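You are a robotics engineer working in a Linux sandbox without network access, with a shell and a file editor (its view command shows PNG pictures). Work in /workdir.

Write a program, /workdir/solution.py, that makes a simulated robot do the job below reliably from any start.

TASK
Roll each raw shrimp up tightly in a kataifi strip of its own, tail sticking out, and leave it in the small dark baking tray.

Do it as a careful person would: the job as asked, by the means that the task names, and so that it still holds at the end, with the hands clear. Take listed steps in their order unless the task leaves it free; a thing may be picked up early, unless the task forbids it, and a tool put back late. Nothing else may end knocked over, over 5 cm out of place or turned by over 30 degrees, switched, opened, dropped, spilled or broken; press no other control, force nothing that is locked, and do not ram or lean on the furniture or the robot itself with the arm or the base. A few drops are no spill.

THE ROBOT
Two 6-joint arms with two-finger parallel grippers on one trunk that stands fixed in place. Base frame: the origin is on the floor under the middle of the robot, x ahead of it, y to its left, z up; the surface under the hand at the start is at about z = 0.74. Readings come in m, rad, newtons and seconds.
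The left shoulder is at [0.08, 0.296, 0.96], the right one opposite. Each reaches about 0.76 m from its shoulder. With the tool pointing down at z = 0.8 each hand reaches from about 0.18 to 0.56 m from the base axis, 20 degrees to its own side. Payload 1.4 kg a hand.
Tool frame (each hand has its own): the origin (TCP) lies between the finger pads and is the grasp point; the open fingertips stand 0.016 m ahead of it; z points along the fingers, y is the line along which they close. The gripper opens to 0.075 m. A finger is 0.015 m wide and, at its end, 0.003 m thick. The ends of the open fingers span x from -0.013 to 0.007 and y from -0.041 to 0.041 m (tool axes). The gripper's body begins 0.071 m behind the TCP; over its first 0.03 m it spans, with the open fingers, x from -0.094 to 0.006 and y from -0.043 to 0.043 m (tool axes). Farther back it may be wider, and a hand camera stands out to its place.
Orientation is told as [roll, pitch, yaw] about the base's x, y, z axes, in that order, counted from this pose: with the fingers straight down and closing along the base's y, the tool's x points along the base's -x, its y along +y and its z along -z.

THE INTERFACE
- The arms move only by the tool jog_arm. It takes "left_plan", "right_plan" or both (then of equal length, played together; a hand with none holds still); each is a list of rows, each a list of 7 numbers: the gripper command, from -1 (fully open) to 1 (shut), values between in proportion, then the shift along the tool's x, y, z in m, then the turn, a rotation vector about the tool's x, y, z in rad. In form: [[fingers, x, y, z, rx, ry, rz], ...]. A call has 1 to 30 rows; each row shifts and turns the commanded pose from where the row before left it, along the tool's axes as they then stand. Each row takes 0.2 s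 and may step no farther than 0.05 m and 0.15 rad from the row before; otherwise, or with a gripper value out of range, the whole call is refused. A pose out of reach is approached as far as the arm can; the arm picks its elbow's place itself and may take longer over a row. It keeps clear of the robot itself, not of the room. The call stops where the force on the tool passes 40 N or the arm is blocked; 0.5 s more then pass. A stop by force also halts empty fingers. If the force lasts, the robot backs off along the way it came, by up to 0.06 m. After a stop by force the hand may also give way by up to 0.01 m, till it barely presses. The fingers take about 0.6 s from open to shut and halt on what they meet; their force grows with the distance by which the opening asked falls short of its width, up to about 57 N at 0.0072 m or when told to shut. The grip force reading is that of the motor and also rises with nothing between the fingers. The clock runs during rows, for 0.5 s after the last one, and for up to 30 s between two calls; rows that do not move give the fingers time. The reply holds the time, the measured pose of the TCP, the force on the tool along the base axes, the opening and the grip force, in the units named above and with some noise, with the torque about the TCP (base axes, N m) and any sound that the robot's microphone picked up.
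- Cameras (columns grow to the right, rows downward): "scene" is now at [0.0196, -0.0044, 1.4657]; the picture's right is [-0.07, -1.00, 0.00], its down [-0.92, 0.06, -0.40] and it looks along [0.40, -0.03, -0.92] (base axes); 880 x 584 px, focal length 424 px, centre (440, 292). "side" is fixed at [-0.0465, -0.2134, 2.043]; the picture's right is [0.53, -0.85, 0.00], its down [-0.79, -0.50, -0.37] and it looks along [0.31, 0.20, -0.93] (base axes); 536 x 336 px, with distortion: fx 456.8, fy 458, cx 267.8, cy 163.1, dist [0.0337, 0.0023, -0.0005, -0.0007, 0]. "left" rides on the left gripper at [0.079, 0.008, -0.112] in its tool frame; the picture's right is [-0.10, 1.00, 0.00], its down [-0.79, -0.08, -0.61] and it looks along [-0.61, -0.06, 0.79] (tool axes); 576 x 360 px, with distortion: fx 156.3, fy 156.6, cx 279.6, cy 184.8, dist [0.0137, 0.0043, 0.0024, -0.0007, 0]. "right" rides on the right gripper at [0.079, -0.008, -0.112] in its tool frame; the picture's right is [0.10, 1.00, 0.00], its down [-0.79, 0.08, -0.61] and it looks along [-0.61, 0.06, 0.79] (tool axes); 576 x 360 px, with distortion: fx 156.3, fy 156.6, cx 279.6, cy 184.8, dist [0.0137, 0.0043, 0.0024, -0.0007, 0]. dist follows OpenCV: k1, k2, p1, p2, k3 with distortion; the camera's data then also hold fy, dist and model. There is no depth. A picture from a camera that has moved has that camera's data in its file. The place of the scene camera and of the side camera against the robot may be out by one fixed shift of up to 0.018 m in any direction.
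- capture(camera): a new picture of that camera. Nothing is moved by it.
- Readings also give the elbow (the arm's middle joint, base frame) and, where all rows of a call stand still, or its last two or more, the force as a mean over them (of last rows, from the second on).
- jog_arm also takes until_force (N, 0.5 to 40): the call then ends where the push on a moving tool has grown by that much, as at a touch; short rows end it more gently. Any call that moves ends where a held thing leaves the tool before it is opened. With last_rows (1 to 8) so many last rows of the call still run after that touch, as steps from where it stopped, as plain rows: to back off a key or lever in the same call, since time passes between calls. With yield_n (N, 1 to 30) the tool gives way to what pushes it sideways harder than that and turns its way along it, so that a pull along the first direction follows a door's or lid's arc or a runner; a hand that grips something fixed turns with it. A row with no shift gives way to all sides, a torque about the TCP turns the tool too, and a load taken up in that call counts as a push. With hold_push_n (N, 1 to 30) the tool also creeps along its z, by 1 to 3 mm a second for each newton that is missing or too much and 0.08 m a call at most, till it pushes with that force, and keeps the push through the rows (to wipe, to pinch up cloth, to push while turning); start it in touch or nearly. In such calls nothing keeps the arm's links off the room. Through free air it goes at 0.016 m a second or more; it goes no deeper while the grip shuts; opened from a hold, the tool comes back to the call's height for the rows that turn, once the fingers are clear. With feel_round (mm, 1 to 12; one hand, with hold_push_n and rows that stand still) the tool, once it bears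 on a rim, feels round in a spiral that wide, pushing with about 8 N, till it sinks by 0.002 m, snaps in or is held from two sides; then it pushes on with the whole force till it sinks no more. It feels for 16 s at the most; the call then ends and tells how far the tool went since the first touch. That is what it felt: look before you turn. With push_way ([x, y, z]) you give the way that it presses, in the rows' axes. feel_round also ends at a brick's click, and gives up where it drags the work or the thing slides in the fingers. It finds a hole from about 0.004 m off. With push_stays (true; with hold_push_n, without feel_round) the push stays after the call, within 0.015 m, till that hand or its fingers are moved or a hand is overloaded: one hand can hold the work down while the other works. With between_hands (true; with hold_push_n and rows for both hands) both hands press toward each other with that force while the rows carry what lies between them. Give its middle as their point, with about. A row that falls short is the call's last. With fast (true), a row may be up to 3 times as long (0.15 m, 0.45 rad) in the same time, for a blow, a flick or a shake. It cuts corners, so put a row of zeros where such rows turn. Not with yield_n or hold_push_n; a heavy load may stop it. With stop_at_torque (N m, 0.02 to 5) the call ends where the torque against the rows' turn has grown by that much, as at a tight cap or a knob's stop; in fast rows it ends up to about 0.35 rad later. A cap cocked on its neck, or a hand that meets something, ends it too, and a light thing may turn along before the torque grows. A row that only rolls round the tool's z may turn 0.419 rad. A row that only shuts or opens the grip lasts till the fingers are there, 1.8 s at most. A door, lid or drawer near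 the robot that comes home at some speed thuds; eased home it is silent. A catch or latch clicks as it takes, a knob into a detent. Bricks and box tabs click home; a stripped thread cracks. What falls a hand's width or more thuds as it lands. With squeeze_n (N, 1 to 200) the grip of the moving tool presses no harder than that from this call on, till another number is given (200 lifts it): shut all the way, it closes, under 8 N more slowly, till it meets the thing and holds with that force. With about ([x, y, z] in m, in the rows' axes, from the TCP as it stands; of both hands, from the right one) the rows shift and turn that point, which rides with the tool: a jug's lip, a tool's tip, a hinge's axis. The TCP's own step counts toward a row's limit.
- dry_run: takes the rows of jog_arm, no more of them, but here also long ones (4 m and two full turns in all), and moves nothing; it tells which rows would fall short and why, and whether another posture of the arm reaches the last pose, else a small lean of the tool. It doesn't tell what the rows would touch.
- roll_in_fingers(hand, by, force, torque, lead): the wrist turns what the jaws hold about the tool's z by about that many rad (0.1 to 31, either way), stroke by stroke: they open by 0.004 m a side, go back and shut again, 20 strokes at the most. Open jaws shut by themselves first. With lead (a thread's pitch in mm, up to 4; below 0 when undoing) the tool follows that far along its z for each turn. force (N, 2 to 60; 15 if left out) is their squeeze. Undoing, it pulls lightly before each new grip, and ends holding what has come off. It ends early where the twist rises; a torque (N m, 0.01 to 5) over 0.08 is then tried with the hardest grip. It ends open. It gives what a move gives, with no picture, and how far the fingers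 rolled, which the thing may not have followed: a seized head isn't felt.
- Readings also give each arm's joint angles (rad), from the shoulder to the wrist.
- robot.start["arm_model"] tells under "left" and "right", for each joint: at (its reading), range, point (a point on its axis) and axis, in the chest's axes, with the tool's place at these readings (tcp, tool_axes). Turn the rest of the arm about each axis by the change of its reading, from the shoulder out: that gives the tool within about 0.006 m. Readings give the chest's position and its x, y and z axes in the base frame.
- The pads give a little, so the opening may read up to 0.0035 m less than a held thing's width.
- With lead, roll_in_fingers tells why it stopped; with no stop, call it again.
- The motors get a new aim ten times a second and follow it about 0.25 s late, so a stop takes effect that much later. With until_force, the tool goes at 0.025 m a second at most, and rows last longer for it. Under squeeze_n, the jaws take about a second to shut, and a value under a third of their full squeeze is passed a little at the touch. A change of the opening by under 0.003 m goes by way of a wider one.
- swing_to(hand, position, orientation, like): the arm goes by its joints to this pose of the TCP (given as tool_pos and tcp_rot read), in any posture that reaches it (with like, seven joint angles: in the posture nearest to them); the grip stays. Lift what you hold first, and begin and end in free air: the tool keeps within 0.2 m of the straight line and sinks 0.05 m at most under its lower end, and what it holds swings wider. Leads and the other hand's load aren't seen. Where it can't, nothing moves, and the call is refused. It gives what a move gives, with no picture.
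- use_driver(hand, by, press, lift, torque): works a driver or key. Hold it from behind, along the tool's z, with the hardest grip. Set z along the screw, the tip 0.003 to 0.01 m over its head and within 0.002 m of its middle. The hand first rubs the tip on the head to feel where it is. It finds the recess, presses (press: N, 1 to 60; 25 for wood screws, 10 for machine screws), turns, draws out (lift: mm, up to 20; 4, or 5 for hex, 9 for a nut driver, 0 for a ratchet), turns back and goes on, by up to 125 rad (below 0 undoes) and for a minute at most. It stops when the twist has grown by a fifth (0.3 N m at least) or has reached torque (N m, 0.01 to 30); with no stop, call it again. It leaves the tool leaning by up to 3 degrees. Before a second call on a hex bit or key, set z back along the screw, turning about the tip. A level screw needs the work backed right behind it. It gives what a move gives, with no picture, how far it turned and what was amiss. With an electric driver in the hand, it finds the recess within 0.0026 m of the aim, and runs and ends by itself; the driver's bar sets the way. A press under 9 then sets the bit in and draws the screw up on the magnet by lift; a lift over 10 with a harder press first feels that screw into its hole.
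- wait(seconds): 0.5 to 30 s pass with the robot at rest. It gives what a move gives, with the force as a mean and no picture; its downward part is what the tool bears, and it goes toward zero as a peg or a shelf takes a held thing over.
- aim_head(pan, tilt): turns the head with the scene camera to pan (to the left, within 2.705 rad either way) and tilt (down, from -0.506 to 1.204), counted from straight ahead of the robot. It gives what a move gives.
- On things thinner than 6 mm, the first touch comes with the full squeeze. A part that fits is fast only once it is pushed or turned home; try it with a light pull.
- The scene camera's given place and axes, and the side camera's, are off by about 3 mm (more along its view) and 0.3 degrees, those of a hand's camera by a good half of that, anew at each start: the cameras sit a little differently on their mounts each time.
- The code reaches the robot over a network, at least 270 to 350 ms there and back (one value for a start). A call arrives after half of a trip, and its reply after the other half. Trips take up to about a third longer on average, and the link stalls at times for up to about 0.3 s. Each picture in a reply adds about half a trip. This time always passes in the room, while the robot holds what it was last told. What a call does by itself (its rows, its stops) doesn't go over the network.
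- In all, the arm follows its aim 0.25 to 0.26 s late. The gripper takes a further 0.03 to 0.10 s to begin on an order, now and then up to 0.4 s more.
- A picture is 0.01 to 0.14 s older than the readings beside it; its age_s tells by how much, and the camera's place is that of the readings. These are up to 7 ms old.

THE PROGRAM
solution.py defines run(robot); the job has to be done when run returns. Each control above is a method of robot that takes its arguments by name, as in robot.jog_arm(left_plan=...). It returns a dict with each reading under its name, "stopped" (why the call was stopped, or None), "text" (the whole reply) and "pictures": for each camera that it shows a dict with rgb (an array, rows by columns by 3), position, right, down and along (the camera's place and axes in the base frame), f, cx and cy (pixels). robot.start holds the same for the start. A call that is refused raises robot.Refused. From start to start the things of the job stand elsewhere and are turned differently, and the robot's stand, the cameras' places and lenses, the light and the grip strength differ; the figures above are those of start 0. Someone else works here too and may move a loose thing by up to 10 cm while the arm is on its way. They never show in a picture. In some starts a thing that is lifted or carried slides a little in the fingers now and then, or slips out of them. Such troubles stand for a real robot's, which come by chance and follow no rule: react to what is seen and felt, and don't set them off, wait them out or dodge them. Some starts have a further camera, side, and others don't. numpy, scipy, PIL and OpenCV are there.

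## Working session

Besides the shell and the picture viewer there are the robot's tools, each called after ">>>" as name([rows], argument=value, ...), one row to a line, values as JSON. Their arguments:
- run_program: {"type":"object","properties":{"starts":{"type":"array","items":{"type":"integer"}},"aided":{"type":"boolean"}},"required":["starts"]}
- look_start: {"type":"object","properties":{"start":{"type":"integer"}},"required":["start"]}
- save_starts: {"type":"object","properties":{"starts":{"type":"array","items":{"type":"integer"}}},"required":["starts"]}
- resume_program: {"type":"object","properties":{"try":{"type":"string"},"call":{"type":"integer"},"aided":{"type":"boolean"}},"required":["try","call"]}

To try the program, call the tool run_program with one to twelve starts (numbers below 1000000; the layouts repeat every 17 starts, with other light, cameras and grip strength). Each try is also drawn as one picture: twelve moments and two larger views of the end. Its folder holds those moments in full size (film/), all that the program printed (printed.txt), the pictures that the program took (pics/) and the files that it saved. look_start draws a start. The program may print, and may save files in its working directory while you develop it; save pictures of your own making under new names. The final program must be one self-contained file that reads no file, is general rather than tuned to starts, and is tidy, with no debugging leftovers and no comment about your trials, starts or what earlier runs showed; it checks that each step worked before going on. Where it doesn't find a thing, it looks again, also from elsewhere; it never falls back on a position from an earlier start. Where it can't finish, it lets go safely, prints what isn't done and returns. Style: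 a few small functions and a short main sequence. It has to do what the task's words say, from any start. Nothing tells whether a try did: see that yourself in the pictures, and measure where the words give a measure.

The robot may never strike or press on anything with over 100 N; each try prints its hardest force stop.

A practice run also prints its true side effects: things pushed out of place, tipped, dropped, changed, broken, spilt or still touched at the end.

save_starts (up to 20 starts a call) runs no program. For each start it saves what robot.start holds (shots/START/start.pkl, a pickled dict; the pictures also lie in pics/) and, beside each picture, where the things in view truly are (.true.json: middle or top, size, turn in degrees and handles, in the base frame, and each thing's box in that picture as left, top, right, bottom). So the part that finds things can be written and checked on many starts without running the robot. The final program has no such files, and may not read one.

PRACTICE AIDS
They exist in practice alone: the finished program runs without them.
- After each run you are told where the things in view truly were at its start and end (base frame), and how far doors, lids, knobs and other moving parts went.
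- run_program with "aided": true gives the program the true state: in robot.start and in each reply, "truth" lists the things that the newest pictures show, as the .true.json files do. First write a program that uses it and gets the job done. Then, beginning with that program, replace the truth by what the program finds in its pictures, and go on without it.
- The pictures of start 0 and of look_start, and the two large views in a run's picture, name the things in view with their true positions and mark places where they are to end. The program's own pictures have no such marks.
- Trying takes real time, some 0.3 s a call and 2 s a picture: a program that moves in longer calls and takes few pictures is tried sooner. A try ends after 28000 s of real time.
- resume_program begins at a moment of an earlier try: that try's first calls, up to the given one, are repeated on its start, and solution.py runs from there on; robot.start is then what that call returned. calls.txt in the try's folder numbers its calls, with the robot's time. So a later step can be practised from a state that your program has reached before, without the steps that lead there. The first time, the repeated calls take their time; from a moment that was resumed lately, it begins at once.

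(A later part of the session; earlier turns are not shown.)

```bash
cd /workdir; cat dev/p3_roll.py
```

```text
# ---------------------------------------------------------------- getting ready

class Lane(Frame):
    """A line on the board or in the tray along which a roll runs."""

    def hand(self, arm, along=0.0, up=0.0, tilt=0.0, depth=0.0, across=0.0, lean=LEANS[0]):
        """Pose of a hand that closes along the lane, tilted forward, with its fingertips depth past the point."""
        sense = 1 if np.sin(self.yaw + arm.side * np.pi / 4) > 0 else -1
        point = self.at(along - depth * np.sin(tilt), across, up - depth * np.cos(tilt))
        return pose(point, wrapped(self.yaw - sense * np.pi / 2), sense * tilt, lean)

    def back_finger(self, arm, along, up, tilt, opening, lean=LEANS[0]):
        """The same, told by the tip of the finger that trails."""
        return self.hand(arm, along + opening / 2 * np.cos(tilt), up - opening / 2 * np.sin(tilt), tilt, lean=lean)


def need(found, what):
    if found is None:
        raise Stuck(what)
    return found


def park(arm, board=None):
    """Lift the hand and put it aside, out of the scene camera's view of the work."""
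    aside = pose([0.28, arm.side * max(0.30, arm.side * board.point[1] + 0.34 if board else 0), 0.99], 0)
    if arm.place[2] < BOARD_Z + 0.07:
        arm.move(raised(arm.place, 0.04), free=True)
    if not np.allclose(arm.place, aside, atol=0.02):
        arm.travel(aside)


def calibrate(arm, board):
    """Learn the arm's errors from a few close views of the board's outline."""
    for up, tilt, least in ((0.11, 0, 0), (0.05, 20, 15), (0.05, -35, 0), (0.04, 0, 0)):
        for lean in rad(np.arange(least, 40, 5)):
            point = board.at(0, arm.side * (0.135 - 0.076 * np.cos(lean) - 0.128 * np.sin(lean)))
            point[0] = max(board.point[0] - 0.115, np.clip(board.point[0], 0.30, 0.36)) - 0.1 * np.sin(rad(min(tilt, 0)))
            place = Lane(point, board.yaw).hand(arm, 0, up, rad(tilt), lean=lean)
            if arm.reaches(place):
                arm.travel(place, 0.02)
                count = arm.learn_from(arm.look(), board)
                note('cal', count, end=' ') #DBG
                break
    note(arm.name, np.degrees(arm.error[:6]).round(1), (arm.error[6:9] * 1000).round(1)) #DBG
    park(arm, board)


def scoop_tilt(lane):
    """The steepest backward tilt at the lane's start that keeps the hand off the robot's plate, or None."""
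    return next((-tilt for tilt in rad([40, 35, 30, 25])
                 if lane.point[0] - 0.088 * np.tan(tilt) - 0.043 / np.cos(tilt) > 0.152), None)


def choose_lanes(strips):
    """A lane on each strip, right one first: from the near ends if there is room to get at both, else from the far ones."""
    lanes = [Lane(near, np.arctan2(*(far - near)[1::-1])) for near, far in strips]
    if any(scoop_tilt(lane) is None for lane in lanes):
        lanes = [Lane(far, np.arctan2(*(near - far)[1::-1])) for near, far in strips]
    return sorted(lanes, key=lambda lane: lane.point[1])


def handier(arms, places):
    """The arm that reaches its poses with the least lean; the first of equals."""
    leans = [arm.least_lean(*places(arm)) for arm in arms]
    return need(min((arm for arm, lean in zip(arms, leans) if lean), key=lambda arm: leans[arms.index(arm)], default=None),
                "the place is out of reach")


# ---------------------------------------------------------------- laying a shrimp on its strip

def grasp_pose(arm, shrimp, leans):
    """The most upright pose across this shrimp that the arm reaches."""
    choices = [(flip, tilt, lean) for flip in (0, np.pi) for tilt in rad(np.arange(-40, 41, 10)) for lean in leans]
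    for flip, tilt, lean in sorted(choices, key=lambda choice: 1.5 * abs(choice[1]) + abs(choice[2] - LEANS[0])):
        place = pose(shrimp.point, wrapped(shrimp.yaw + flip), tilt, lean)
        if arm.reaches(place, raised(place, 0.07)):
            return place
    raise Stuck("the shrimp is out of reach")


def pick_shrimp(arm, shrimp, leans):
    """Look closely at the shrimp and lift it. Returns the grip's height over the floor and the lean, or None."""
    for _ in range(4):
        arm.travel(raised(grasp_pose(arm, shrimp, leans), 0.06), OPEN)
        expected, shrimp = shrimp, find_shrimp(arm, arm.look(), shrimp)
        if shrimp is None:
            return None
        if np.linalg.norm(expected.local(shrimp.point)[:2]) < 0.012 and np.cos(shrimp.yaw - expected.yaw) > 0.9:
            break
    place = grasp_pose(arm, shrimp, leans)
    arm.move(raised(place, 0.035), opening=0.038, free=True)
    place[2], height = arm.feel(place), 0.003 + arm.corner(place)
    note('pick', np.degrees(place[3:]).round(), 'floor %.1f' % (1000 * (place[2] - shrimp.point[2])), end=' ') #DBG
    if place[2] < shrimp.point[2] + 0.012:
        arm.move(raised(place, height))
        arm.grip(0, GENTLE)
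    arm.move(raised(place, 0.07), step=0.015)
    note('w%.1f' % (1000 * arm.width)) #DBG
    return (height, place[5]) if arm.opening == 0 and arm.width > 0.012 else None


def put_shrimp(arm, place):
    """Set the held shrimp down with the hand at this pose. False if it was lost on the way."""
    arm.travel(raised(place, 0.045))
    if arm.width < 0.012:
        return False
    arm.move(raised(place, 0.012), free=True)
    arm.move(place, step=0.004)
    arm.grip(0.032)
    arm.move(raised(place, 0.025), raised(place, 0.055), opening=[0.034, OPEN], step=0.01)
    return True


def fetch_shrimp(left, layer, board, shrimp):
    """Bring the shrimp to a bare spot of the board that the laying arm reaches too. Returns it there, or None."""
    grip = pick_shrimp(left, shrimp, rad(np.arange(-20, 36, 5)))
    if grip is None:
        return None
    for across in (0.0, 0.115):
        for along in np.arange(-0.06, 0.07, 0.02):
            spot = Frame(board.at(along, across), board.yaw)
            place = pose(spot.at(up=grip[0] + 0.002), spot.yaw, 0, grip[1])
            if spot.point[0] > 0.33 and left.reaches(place) and layer.least_lean(place):
                return find_shrimp(left, left.look(), spot) if put_shrimp(left, place) else None
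    raise Stuck("no spot on the board is within reach")


def lay_shrimp(arms, board, lane):
    """Lay a shrimp across the strip, a flap's length from its end. Returns the lane, and the side of the tail."""
    layer = handier(arms, lambda arm: [lane.hand(arm, FLAP), lane.hand(arm, FLAP, 0.06)])
    lean, shrimp = layer.least_lean(lane.hand(layer, FLAP), lane.hand(layer, FLAP, 0.06)), None
    for _ in range(10):
        if shrimp is None:
            for arm in arms:
                park(arm, board)
            shrimp = need(spot_shrimp(layer.robot, board), "no shrimp is to be seen")
        if np.any(np.abs(board.local(shrimp.point)[:2]) > BOARD_SIZE / 2):
            shrimp = fetch_shrimp(arms[0], layer, board, shrimp)
            if layer is not arms[0]:
                park(arms[0], board)
            continue
        grip, shrimp = pick_shrimp(layer, shrimp, LEANS[LEANS >= lean]), None
        if grip and put_shrimp(layer, lane.hand(layer, FLAP, grip[0] + 0.002, lean=grip[1])):
            view = layer.look()
            lane = need(find_end(layer, view, lane), "the strip is not where it was")
            shrimp = find_shrimp(layer, view, Frame(lane.at(FLAP), lane.yaw + np.pi / 2))
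            tell(layer, lane, 'laid') #DBG
            if shrimp and np.all(np.abs(lane.local(shrimp.point)[:2] - [FLAP, 0]) < [0.005, 0.004]) \
                    and abs(np.cos(shrimp.yaw - lane.yaw)) < 0.1:
                return lane, np.sign(np.sin(lane.yaw - shrimp.yaw))
    raise Stuck("the shrimp will not lie across its strip")


# ---------------------------------------------------------------- folding the flap over it

def scoop_end(arm, lane, overhang, lean):
    """Pinch the end that overhangs the board from below. Returns how far along the strip it is held, and the tilt."""
    tilt, edge = scoop_tilt(lane), overhang - 0.005
    opening = min(0.045, 0.02 / np.sin(-tilt))
    finger = partial(lane.back_finger, arm, tilt=tilt, lean=lean)
    arm.move(finger(-0.007, 0.01, opening=opening), opening=opening, free=True)
    arm.move(*[finger(along, up, opening=opening) for along, up in ((-0.007, -0.008), (edge, -0.008), (edge, 0.005))], step=0.004)
    widths = np.linspace(opening, 0, 8)
    arm.move(*[finger(edge, 0.005 + 0.1 * (opening - width), opening=width) for width in widths], opening=widths)
    return edge, tilt


def pinch_end(arm, lane, lean):
    """Pinch up the end that lies flat on the board. Returns how far along the strip it is held, and the tilt."""
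    tilt, opening = rad(-5), 0.022
    finger = partial(lane.back_finger, arm, tilt=tilt, lean=lean)
    arm.move(finger(-0.008, 0.02, opening=opening), opening=opening, free=True)
    floor = arm.feel(finger(-0.008, 0.0, opening=opening)) - lane.point[2]
    note('pinch floor %.1f' % (1000 * floor)) #DBG
    widths = np.linspace(opening, 0.002, 8)
    arm.move(*[finger(0.014 - width, floor + 0.0075 * np.sin(lean), opening=width) for width in widths], opening=widths)
    return 0.011, tilt


def flap_path(arm, lane, held, first_tilt, along, lean=LEANS[0]):
    """Poses that carry the pinched end up and over the shrimp, which lies this far along the strip."""
    radius, path = SHRIMP_RADIUS + STRIP_THICK / 2, []
    for angle in rad(np.arange(25, 216, 10)):
        free = along - held - radius * angle - 0.002
        path.append(lane.hand(arm, along - radius * np.sin(angle) - free * np.cos(angle),
                              radius * (1 - np.cos(angle)) + free * np.sin(angle) + 0.003,
                              np.interp(angle, rad([45, 190]), [first_tilt, rad(-10)]), lean=lean))
    return path


def fold_flap(arms, board, lane):
    """Fold the strip's end over the shrimp."""
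    overhang = -board.local(lane.point)[0] - BOARD_SIZE[0] / 2
    tilt = scoop_tilt(lane) if overhang > 0.008 else rad(-5)

    def places(arm):
        return [lane.hand(arm, 0.0, 0.0, tilt), lane.hand(arm, 0.01, 0.05, tilt), *flap_path(arm, lane, 0.01, tilt, FLAP)[::6]]

    arm = handier(arms, places)
    park(arms[1 - arms.index(arm)], board)
    lean = arm.least_lean(*places(arm), leans=np.r_[rad(5), LEANS])
    for _ in range(3):
        arm.travel(lane.hand(arm, 0.01, 0.05, tilt, lean=lean), OPEN)
        view = arm.look()
        lane = need(find_end(arm, view, lane), "the strip's end is not to be seen")
        shrimp = need(find_shrimp(arm, view, Frame(lane.at(FLAP), lane.yaw + np.pi / 2)), "the shrimp has left its strip")
        held, first = scoop_end(arm, lane, overhang, lean) if overhang > 0.008 else pinch_end(arm, lane, lean)
        tell(arm, lane, 'held %s %d %d' % (arm.name, np.degrees(first), np.degrees(lean))) #DBG
        along = lane.local(shrimp.point)[0]
        arm.move(*flap_path(arm, lane, held, first, along, lean), step=0.008)
        arm.grip(0.012)
        arm.move(arm.place + np.r_[lane.axes @ [0.008, 0, 0.025], 0, 0, 0], step=0.008)
        tell(arm, lane, 'folded') #DBG
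        arm.move(lane.hand(arm, along, 0.06, rad(-10), lean=lean), opening=OPEN, free=True)
        if find_roll(arm, arm.look(), Lane(lane.at(along), lane.yaw)):
            return Lane(lane.at(along), lane.yaw)
    raise Stuck("the strip's end cannot be folded over the shrimp")


# ---------------------------------------------------------------- carrying and winding

def pinch_roll(hand, arm, radius, tilt, depth):
    """Close the fingers gently on the roll that lies where the hand's lane starts. Returns its radius."""
    opening, ahead = 2 * radius + 0.016, 0.004 * np.array([np.cos(tilt), -np.sin(tilt)])
    arm.move(hand(*ahead + [0, radius], tilt, -0.024), opening=opening, free=True, swing=0.14)
    arm.move(hand(*ahead + [0, radius], tilt, depth), step=0.007)
    arm.move(hand(0, radius, tilt, depth), opening=opening - 0.009, step=0.002)
    return arm.grip(0, GENTLE) / 2 + 0.001


def set_roll_down(hand, arm, along, radius, tilt, depth):
    """Draw the held roll back to this place, lower it and let go."""
    lift = V('lift', 0.003) #DBG
    arm.move(hand(along + 0.004, radius + lift, tilt, depth), hand(along, radius + 0.6 * lift, tilt, depth),
             hand(along, radius, tilt, depth), step=0.006)
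    arm.grip(arm.width + 0.006)
    arm.move(hand(along, radius, tilt, -0.022), step=0.008)


def carry_legs(arm, roll, goal, along, tilts, lean):
    """Poses that lift a roll till its loose end hangs, that begin to lay this end out, and that bring the roll down."""
    start, end, loose = partial(roll.hand, arm, lean=lean), partial(goal.hand, arm, lean=lean), STRIP_LENGTH - FLAP
    return ([start(-0.03, 0, tilts[0]), start(0, 0.06, tilts[0]), start(0.02, 0.05, tilts[0]), start(0.03, loose + 0.02, tilts[0])],
            [end(along + loose + 0.03, loose + 0.035, tilts[1])],
            [end(along + 0.055, 0.04, tilts[2]), end(along + 0.014, 0.021, tilts[2]), end(along, 0.013, tilts[2])])


def plan_carry(arm, roll, goal, along, last_tilts):
    """The tilts for the three legs and the lean with which the arm can carry this roll, or None."""
    for lean in LEANS:
        tilts = [next((tilt for tilt in rad(choices) if arm.reaches(*carry_legs(arm, roll, goal, along, [tilt] * 3, lean)[leg])), None)
                 for leg, choices in enumerate(([-15, -5], [0, -20, 20, -35], last_tilts))]
        if None not in tilts:
            return tilts, lean


def carry_roll(arm, roll, goal, along, last_tilts):
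    """Take the folded shrimp by its sleeve and set it down so far along the goal lane."""
    tilts, lean = need(plan_carry(arm, roll, goal, along, last_tilts), "the roll cannot be carried within reach")
    behind, above = carry_legs(arm, roll, goal, along, tilts, lean)[0][:2]
    arm.travel(raised(behind, 0.06), 0.004)
    roll.point[2] = arm.feel(behind)
    note('carry', arm.name, np.degrees([*tilts, lean]).round(), 'floor %.1f' % (1000 * (roll.point[2] - BOARD_Z))) #DBG
    arm.move(raised(behind, 0.045), above, opening=[0.004, OPEN], free=True)
    roll = need(find_roll(arm, arm.look(), roll), "the folded shrimp is not to be seen")
    radius = pinch_roll(partial(roll.hand, arm, lean=lean), arm, 0.0135, tilts[0], 0.001)
    tell(arm, roll, 'pinched') #DBG
    lifting, hanging, laying = carry_legs(arm, roll, goal, along, tilts, lean)
    arm.move(*lifting[2:])
    arm.travel(*hanging)
    arm.travel(laying[0], step=0.014)
    arm.move(laying[1], free=True, step=0.01)
    tell(arm, goal, 'over') #DBG
    set_roll_down(partial(goal.hand, arm, lean=lean), arm, along, radius, tilts[2], 0.001)
    tell(arm, goal, 'left') #DBG


def hand_over(left, right, board, roll):
    """Turn the roll with the left hand so that it lies across the board within reach of the right one."""
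    yaw, tilts = wrapped(roll.yaw + np.pi / 2), [-10, 5, 20]
    for back in (0.02, 0.05, 0.08, -0.01, -0.04):
        goal = Lane(board.at(max(-0.06, 0.32 - board.point[0])) - back * heading(yaw), yaw)
        if plan_carry(left, roll, goal, 0.0, tilts) and right.least_lean(goal.hand(right, -0.035, 0, rad(-5)), leans=LEANS[:3]):
            carry_roll(left, roll, goal, 0.0, tilts)
            return goal
    raise Stuck("no place on the board is within reach of both hands")


def wall_lane(arm, tray, roll, tail, end):
    """A lane from a side wall of the tray, toward one of its ends, that suits the way the hand will hold this roll."""
    yaw = wrapped(roll.yaw + tray.yaw - roll.hand(arm)[3])
    outward = tail * end * np.sin(tray.yaw - yaw) > 0
    room = TRAY_INSIDE[0] / 2 - 0.012 - (GRIP_TO_TAIL if outward else GRIP_TO_HEAD + 0.012)
    return Lane(tray.at(end * room) - heading(yaw) * TRAY_INSIDE[1] / 2, yaw)


def prepare_wall(arm, tray, roll, tail, end):
    """Look at the tray from close by and feel for its floor. Returns the lane in which to wind this roll."""
    spot = wall_lane(arm, tray, roll, tail, end).hand(arm, 0.04)
    spot[5] = need(arm.least_lean(spot, raised(spot, 0.08)), "the tray is out of reach")
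    arm.travel(raised(spot, 0.08), OPEN)
    wall = wall_lane(arm, need(find_tray(arm, arm.look(), tray), "the tray is not to be seen"), roll, tail, end)
    spot = wall.hand(arm, 0.04, lean=spot[5])
    arm.move(raised(spot, 0.025), opening=0.004, free=True)
    wall.point[2] = arm.feel(spot)
    note('tray floor %.1f' % (1000 * (wall.point[2] - TRAY_FLOOR_Z))) #DBG
    arm.move(raised(spot, 0.08))
    return wall


def wind(arm, wall):
    """Roll forward and draw back to the wall, which keeps the roll from unwinding, until no strip is left."""
    radius, first, last = 0.0135, rad(V('t0', -10)), rad(42)
    lean = need(arm.least_lean(wall.hand(arm, 0.015, 0.013, first), wall.hand(arm, 0.03, 0.013, last)), "the tray is out of reach")
    for _ in range(V('cycles', 20)):
        arm.move(wall.hand(arm, radius, radius, first, -0.035, lean=lean), opening=2 * radius + 0.03, free=True, swing=0.14)
        roll = need(find_roll(arm, arm.look(), Lane(wall.at(radius), wall.yaw)), "the roll is not to be seen in the tray")
        if roll.loose < 0.012:
            return
        hand = partial(roll.hand, arm, lean=lean)
        radius = pinch_roll(hand, arm, radius, first, -0.001)
        g = arm.width #DBG
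        if radius < 0.011:
            raise Stuck("the roll was missed")
        tilts = np.linspace(first, np.clip(first + (roll.loose - 0.006) / radius, rad(15), last), 8)
        arm.move(*[hand(radius * (tilt - first), radius - V('press', 0), tilt, -0.001) for tilt in tilts[1:]],
                 hand(radius * (tilts[-1] - first), radius + V('lift', 0.003), tilts[-1], -0.001), swing=0.2)
        set_roll_down(partial(wall.hand, arm, lean=lean), arm, radius + 0.001, radius, tilts[-1], -0.001)
        tell(arm, wall, 'g%.0f' % (1000 * g)) #DBG


def roll_up(left, right, board, lane, tray, second):
    lane, tail = lay_shrimp([left, right], board, lane)
    roll = fold_flap([left, right] if second else [right, left], board, lane)
    if second:
        park(right, board)
        roll = hand_over(left, right, board, roll)
    park(left, board)
    wall = prepare_wall(right, tray, roll, tail, 1 if second else -1)
    carry_roll(right, roll, wall, 0.0145, [25])
    wind(right, wall)
    end_view(right, wall) #DBG


def main(robot):
    left, right = Arm(robot, "left"), Arm(robot, "right")
    try:
        park(right), park(left)
        robot.aim_head(pan=0.0, tilt=1.05)
        board, strips, tray = survey(robot)
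        for arm in (left, right):
            calibrate(arm, board)
        board, strips, tray = survey(robot)
        for second, lane in enumerate(choose_lanes(strips)):
            if second not in V('rolls', (0, 1)): continue #DBG
            roll_up(left, right, board, lane, tray, second)
    except Stuck as reason:
        print("Not done:", reason)
        note("STUCK", reason) #DBG
    for arm in (right, left):
        arm.grip(0.05)
        park(arm, board)
    survey(robot) #DBG
```

```bash
cd /workdir; cat dev/dbg.py; cat dev/stub.py; cat dev/v1.py; cat dev/ds.py; cat dev/lg.sh
```

```text
import pickle, builtins, os, re
np.set_printoptions(precision=4, suppress=True, linewidth=200)
_LOG=open('log.txt','w'); _N=[0]
def note(*a,**k): builtins.print(*a,file=_LOG,**k); _LOG.flush()
def start_no():
    m=re.search(r'start(\d+)',os.getcwd()); return int(m.group(1)) if m else None
VAR={}
def V(name,default): return VAR.get(name,default)
class Spy:
    def __init__(s,r): s.r=r; s.start=r.start; s.Refused=r.Refused; s.truth=r.start.get('truth'); s.t=0; s.fake=getattr(r,'is_fake',None) is True if type(r).__name__=='Fake' else False
    def __getattr__(s,n):
        def f(**k):
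            rep=getattr(s.r,n)(**k)
            if rep.get('truth') is not None: s.truth=rep['truth']
            s.t=rep.get('time_s',s.t); return rep
        return f
def things(robot,name):
    t=robot.truth or []; t=t['things'] if isinstance(t,dict) else t
    return [x for x in t if name in x['name'] and ('centre' in x or 'top' in x)]
def run(robot):
    try: main(Spy(robot))
    except Exception:
        import traceback; note(traceback.format_exc()); builtins.print('EXC')
def keep(robot,tag,view,near=None,got=None,**more):
    if robot.fake: return
    _N[0]+=1; d=dict(view.__dict__); d['rgb']=view.rgb.astype(np.uint8)
    pickle.dump(dict(view=d,truth=robot.truth,near=near and (near.point,near.yaw),got=got,t=robot.t,**more),open('d%03d_%s.pkl'%(_N[0],tag),'wb'))
def grip_point(t): return np.array(t['centre'])+0.021*heading(rad(t['yaw']))
def strip_ends(t): c=np.array(t['own_corners']); return np.array([c[:2].mean(0),c[2:].mean(0)])
WAY=[1]
def roll_now(robot,ln):
    t=min(things(robot,'raw'),key=lambda t:np.linalg.norm(grip_point(t)-ln.at(0.03))); c=grip_point(t)
    k=min((strip_ends(s)[::WAY[0]] for s in things(robot,'strip')),key=lambda k:np.linalg.norm(k[0]-c))
    return ln.local(c),wrapped(rad(t['yaw'])-ln.yaw),t['tilt'],ln.local(k)
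def tell(a,ln,tag):
    if a.robot.fake or not a.robot.truth: return note(tag)
    tip=ln.local(a.true_place(a.joints)[:3])*1000
    try: c,y,t,k=roll_now(a.robot,ln)
    except Exception: return note(tag,'?')
    c=c*1000; k=k*1000; d=k[0]-c
    note('%s w%.0f tip%.0f,%.0f s%.0f,%.0f,%.0f y%d a%.0f r%.0f o%.0f L%.0f,%.0f,%.0f'%(tag,a.width*1000,tip[0],tip[2],*c,np.degrees(wrapped(y-np.pi/2,np.pi)),np.degrees(np.arctan2(-d[0],-d[2]))%360,np.hypot(d[0],d[2]),d[1],k[1,0]-c[0],k[1,1]-c[1],k[1,2]))
def pic(a,tag,at):
    v=a.look(); _N[0]+=1; c=v.pixels(at).round().astype(int); im=v.rgb[max(0,c[1]-45):c[1]+45,c[0]-50:c[0]+50]
    if a.robot.fake or not im.size: return
    im=cv2.resize(im,(300,270),interpolation=cv2.INTER_CUBIC).clip(0,255).astype(np.uint8)
    cv2.putText(im,'%s %s'%(start_no(),tag),(3,14),0,0.5,(0,255,0)); cv2.imwrite('snap%03d.png'%_N[0],im[...,::-1])
def end_view(a,wall):
    a.move(raised(a.place,0.015)); lean=a.least_lean(wall.hand(a,0.015,0.05),leans=rad([45,40,35,30,25,20]))
    if lean:
        a.move(wall.hand(a,0.015,0.05,lean=lean),opening=0.07,free=True); pic(a,'end',wall.at(0.015,0,0.015))
    note('t%.0f'%a.robot.t)
_feel=Arm.feel
Arm.feel=lambda a,p: (a.move(p),p[2])[1] if a.robot.fake else _feel(a,p)
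def survey(robot):
    view=View(robot.capture(camera='scene')['pictures']['scene']); keep(robot,'scene',view)
    bd=things(robot,'board')[0]; t=things(robot,'tray')[0]; strips=[strip_ends(s) for s in things(robot,'strip')]
    for s in strips: s[:,2]=BOARD_Z
    tray=Frame([*t.get('centre',t.get('top'))[:2],TRAY_FLOOR_Z],wrapped(rad(t['yaw']+90),np.pi))
    WAY[0]=1 if np.cos(choose_lanes(strips)[0].yaw)>0 else -1
    return Frame([*bd['centre'][:2],BOARD_Z],wrapped(rad(bd['yaw']+90),np.pi)),strips,tray
def as_shrimp(t): return Frame([*grip_point(t)[:2],BOARD_Z if t['centre'][2]>0.765 else COUNTER_Z+0.002],rad(t['yaw']))
_used=[]
def spot_shrimp(robot,board):
    view=View(robot.capture(camera='scene')['pictures']['scene']); keep(robot,'scene',view)
    c=[t for t in things(robot,'raw') if board.local(np.array(t['centre']))[1]>-0.15]
    if robot.fake: c=sorted(c,key=lambda t:t['centre'][0])[len(_used):]; _used.append(1)
    return as_shrimp(min(c,key=lambda t:t['centre'][0]-(t['centre'][2]>0.765))) if c else None
def find_shrimp(arm,view,near):
    keep(arm.robot,'shrimp',view,near,arm=arm.name,place=arm.place,width=arm.width)
    if arm.robot.fake: return Frame(near.point,near.yaw+np.pi*V('flip',0)*(near.point[2]>0.755))
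    c=[as_shrimp(t) for t in things(arm.robot,'raw')]; c=min(c,key=lambda s:np.linalg.norm(s.point-near.point),default=None)
    return c if c and np.linalg.norm(c.point-near.point)<0.06 else None
def find_end(arm,view,lane):
    keep(arm.robot,'end',view,lane,arm=arm.name,place=arm.place,width=arm.width)
    if arm.robot.fake: return lane
    k=min((strip_ends(s)[::WAY[0]] for s in things(arm.robot,'strip')),key=lambda k:np.linalg.norm(k[0]-lane.point))
    return Lane([*k[0,:2],lane.point[2]],np.arctan2(*(k[1]-k[0])[1::-1]))
def find_roll(arm,view,near):
    keep(arm.robot,'roll',view,near,arm=arm.name,place=arm.place,width=arm.width,way=WAY[0])
    if arm.robot.fake:
        r=Lane(near.point,near.yaw); _N[0]+=1; r.loose=0.05*(_N[0]%3); return r
    c,y,t,k=roll_now(arm.robot,near); d=k[0]-c
    if np.hypot(d[0],d[2])>0.045 or d[0]<-0.03: return None
    r=Lane(near.at(c[0],c[1]+0.5*d[1]),near.yaw+0.5*wrapped(y-np.pi/2,np.pi)); r.loose=k[1,0]-c[0]; return r
def find_tray(arm,view,tray):
    keep(arm.robot,'tray',view,tray,arm=arm.name,place=arm.place,width=arm.width); t=things(arm.robot,'tray')[0]
    return Frame([*t.get('centre',t.get('top'))[:2],TRAY_FLOOR_Z],wrapped(rad(t['yaw']+90),np.pi))
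_i=[0,3,4,10,16,5,13,8,1,2,11,12].index((start_no() or 0)%17); VAR.update(lift=[0.003,0.001][_i%2],press=[0,0.001][_i//2%2]); note(VAR)
import pickle,glob,sys,numpy as np,cv2
G={}
def code(*files):
    src=''.join(open('/workdir/dev/'+f).read() for f in files); src='\n'.join(l for l in src.split('\n') if '#DBG' not in l); exec(src,G); return G
code('p0_head.py','p1_arm.py',*[f.split('/')[-1] for f in sorted(glob.glob('/workdir/dev/p2_*.py'))],'p3_roll.py'); globals().update({k:v for k,v in G.items() if not k.startswith('__')})
np.set_printoptions(precision=1,suppress=True,linewidth=200)
def load(f):
    d=pickle.load(open(f,'rb')); v=View.__new__(View); v.__dict__.update(d['view']); v.rgb=v.rgb.astype(np.float32); d['v']=v; d['name']=f.split('/')[-2].replace('_start','.')[1:]+'.'+f.split('/')[-1][1:4].lstrip('0')
    if d['near']: d['near']=Lane(*d['near'])
    t=d['truth'] or []; d['T']=t['things'] if isinstance(t,dict) else t; return d
def th(d,name): return [x for x in d['T'] if name in x['name'] and ('centre' in x or 'top' in x)]
def files(pat,tag): return sorted(glob.glob(f'/workdir/runs/{pat}/d*_{tag}.pkl'))
def label(im,t):
    im=np.ascontiguousarray(np.clip(im,0,255).astype(np.uint8)); cv2.putText(im,t,(2,11),0,0.38,(0,255,0)); return im
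def sheet(ims,cols,out='/workdir/v/a.png'):
    h,w=max(i.shape[0] for i in ims),max(i.shape[1] for i in ims); rows=-(-len(ims)//cols); S=np.zeros((rows*h,cols*w,3),np.uint8)
    for k,i in enumerate(ims): S[k//cols*h:k//cols*h+i.shape[0],k%cols*w:k%cols*w+i.shape[1]]=i
    cv2.imwrite(out,S[...,::-1])
def lane_pic(d,along=(-0.04,0.07),across=(-0.05,0.05),up=0.013,cell=0.0006,gain=1.3):
    n=d['near']; return label(d['v'].colours(grid(Frame(n.at(up=up),n.yaw),along,across,cell)).transpose(1,0,2)[::-1]*gain,d['name'])
def grip_point(t): return np.array(t['centre'])+0.021*heading(rad(t['yaw']))
def ends(t): c=np.array(t['own_corners']); return np.array([c[:2].mean(0),c[2:].mean(0)])
def true_board(d):
    b=th(d,'board'); return Frame([*b[0]['centre'][:2],BOARD_Z],wrapped(rad(b[0]['yaw']+90),np.pi)) if b else None
# condensed logs: lg.sh RUN starts...
r=$1; shift
for n in "$@"; do echo "== $n"; grep -v "^cal" runs/${r}_start$n/log.txt | awk '/^STOP.*body/{b++; next} /^g[0-9]/{split($4,s,","); split($9,L,","); printf "%s %s %s %s|",$1,s[1],$6,L[1]; next} /^(pinch|tray) floor/{next} {if(b)printf "(body x%d) ",b; b=0; sub(/ w[0-9]+ tip[-0-9,]+/,""); gsub(/\. +/," "); print}' | cut -c1-${W:-520} | head -${H:-40}; done
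```

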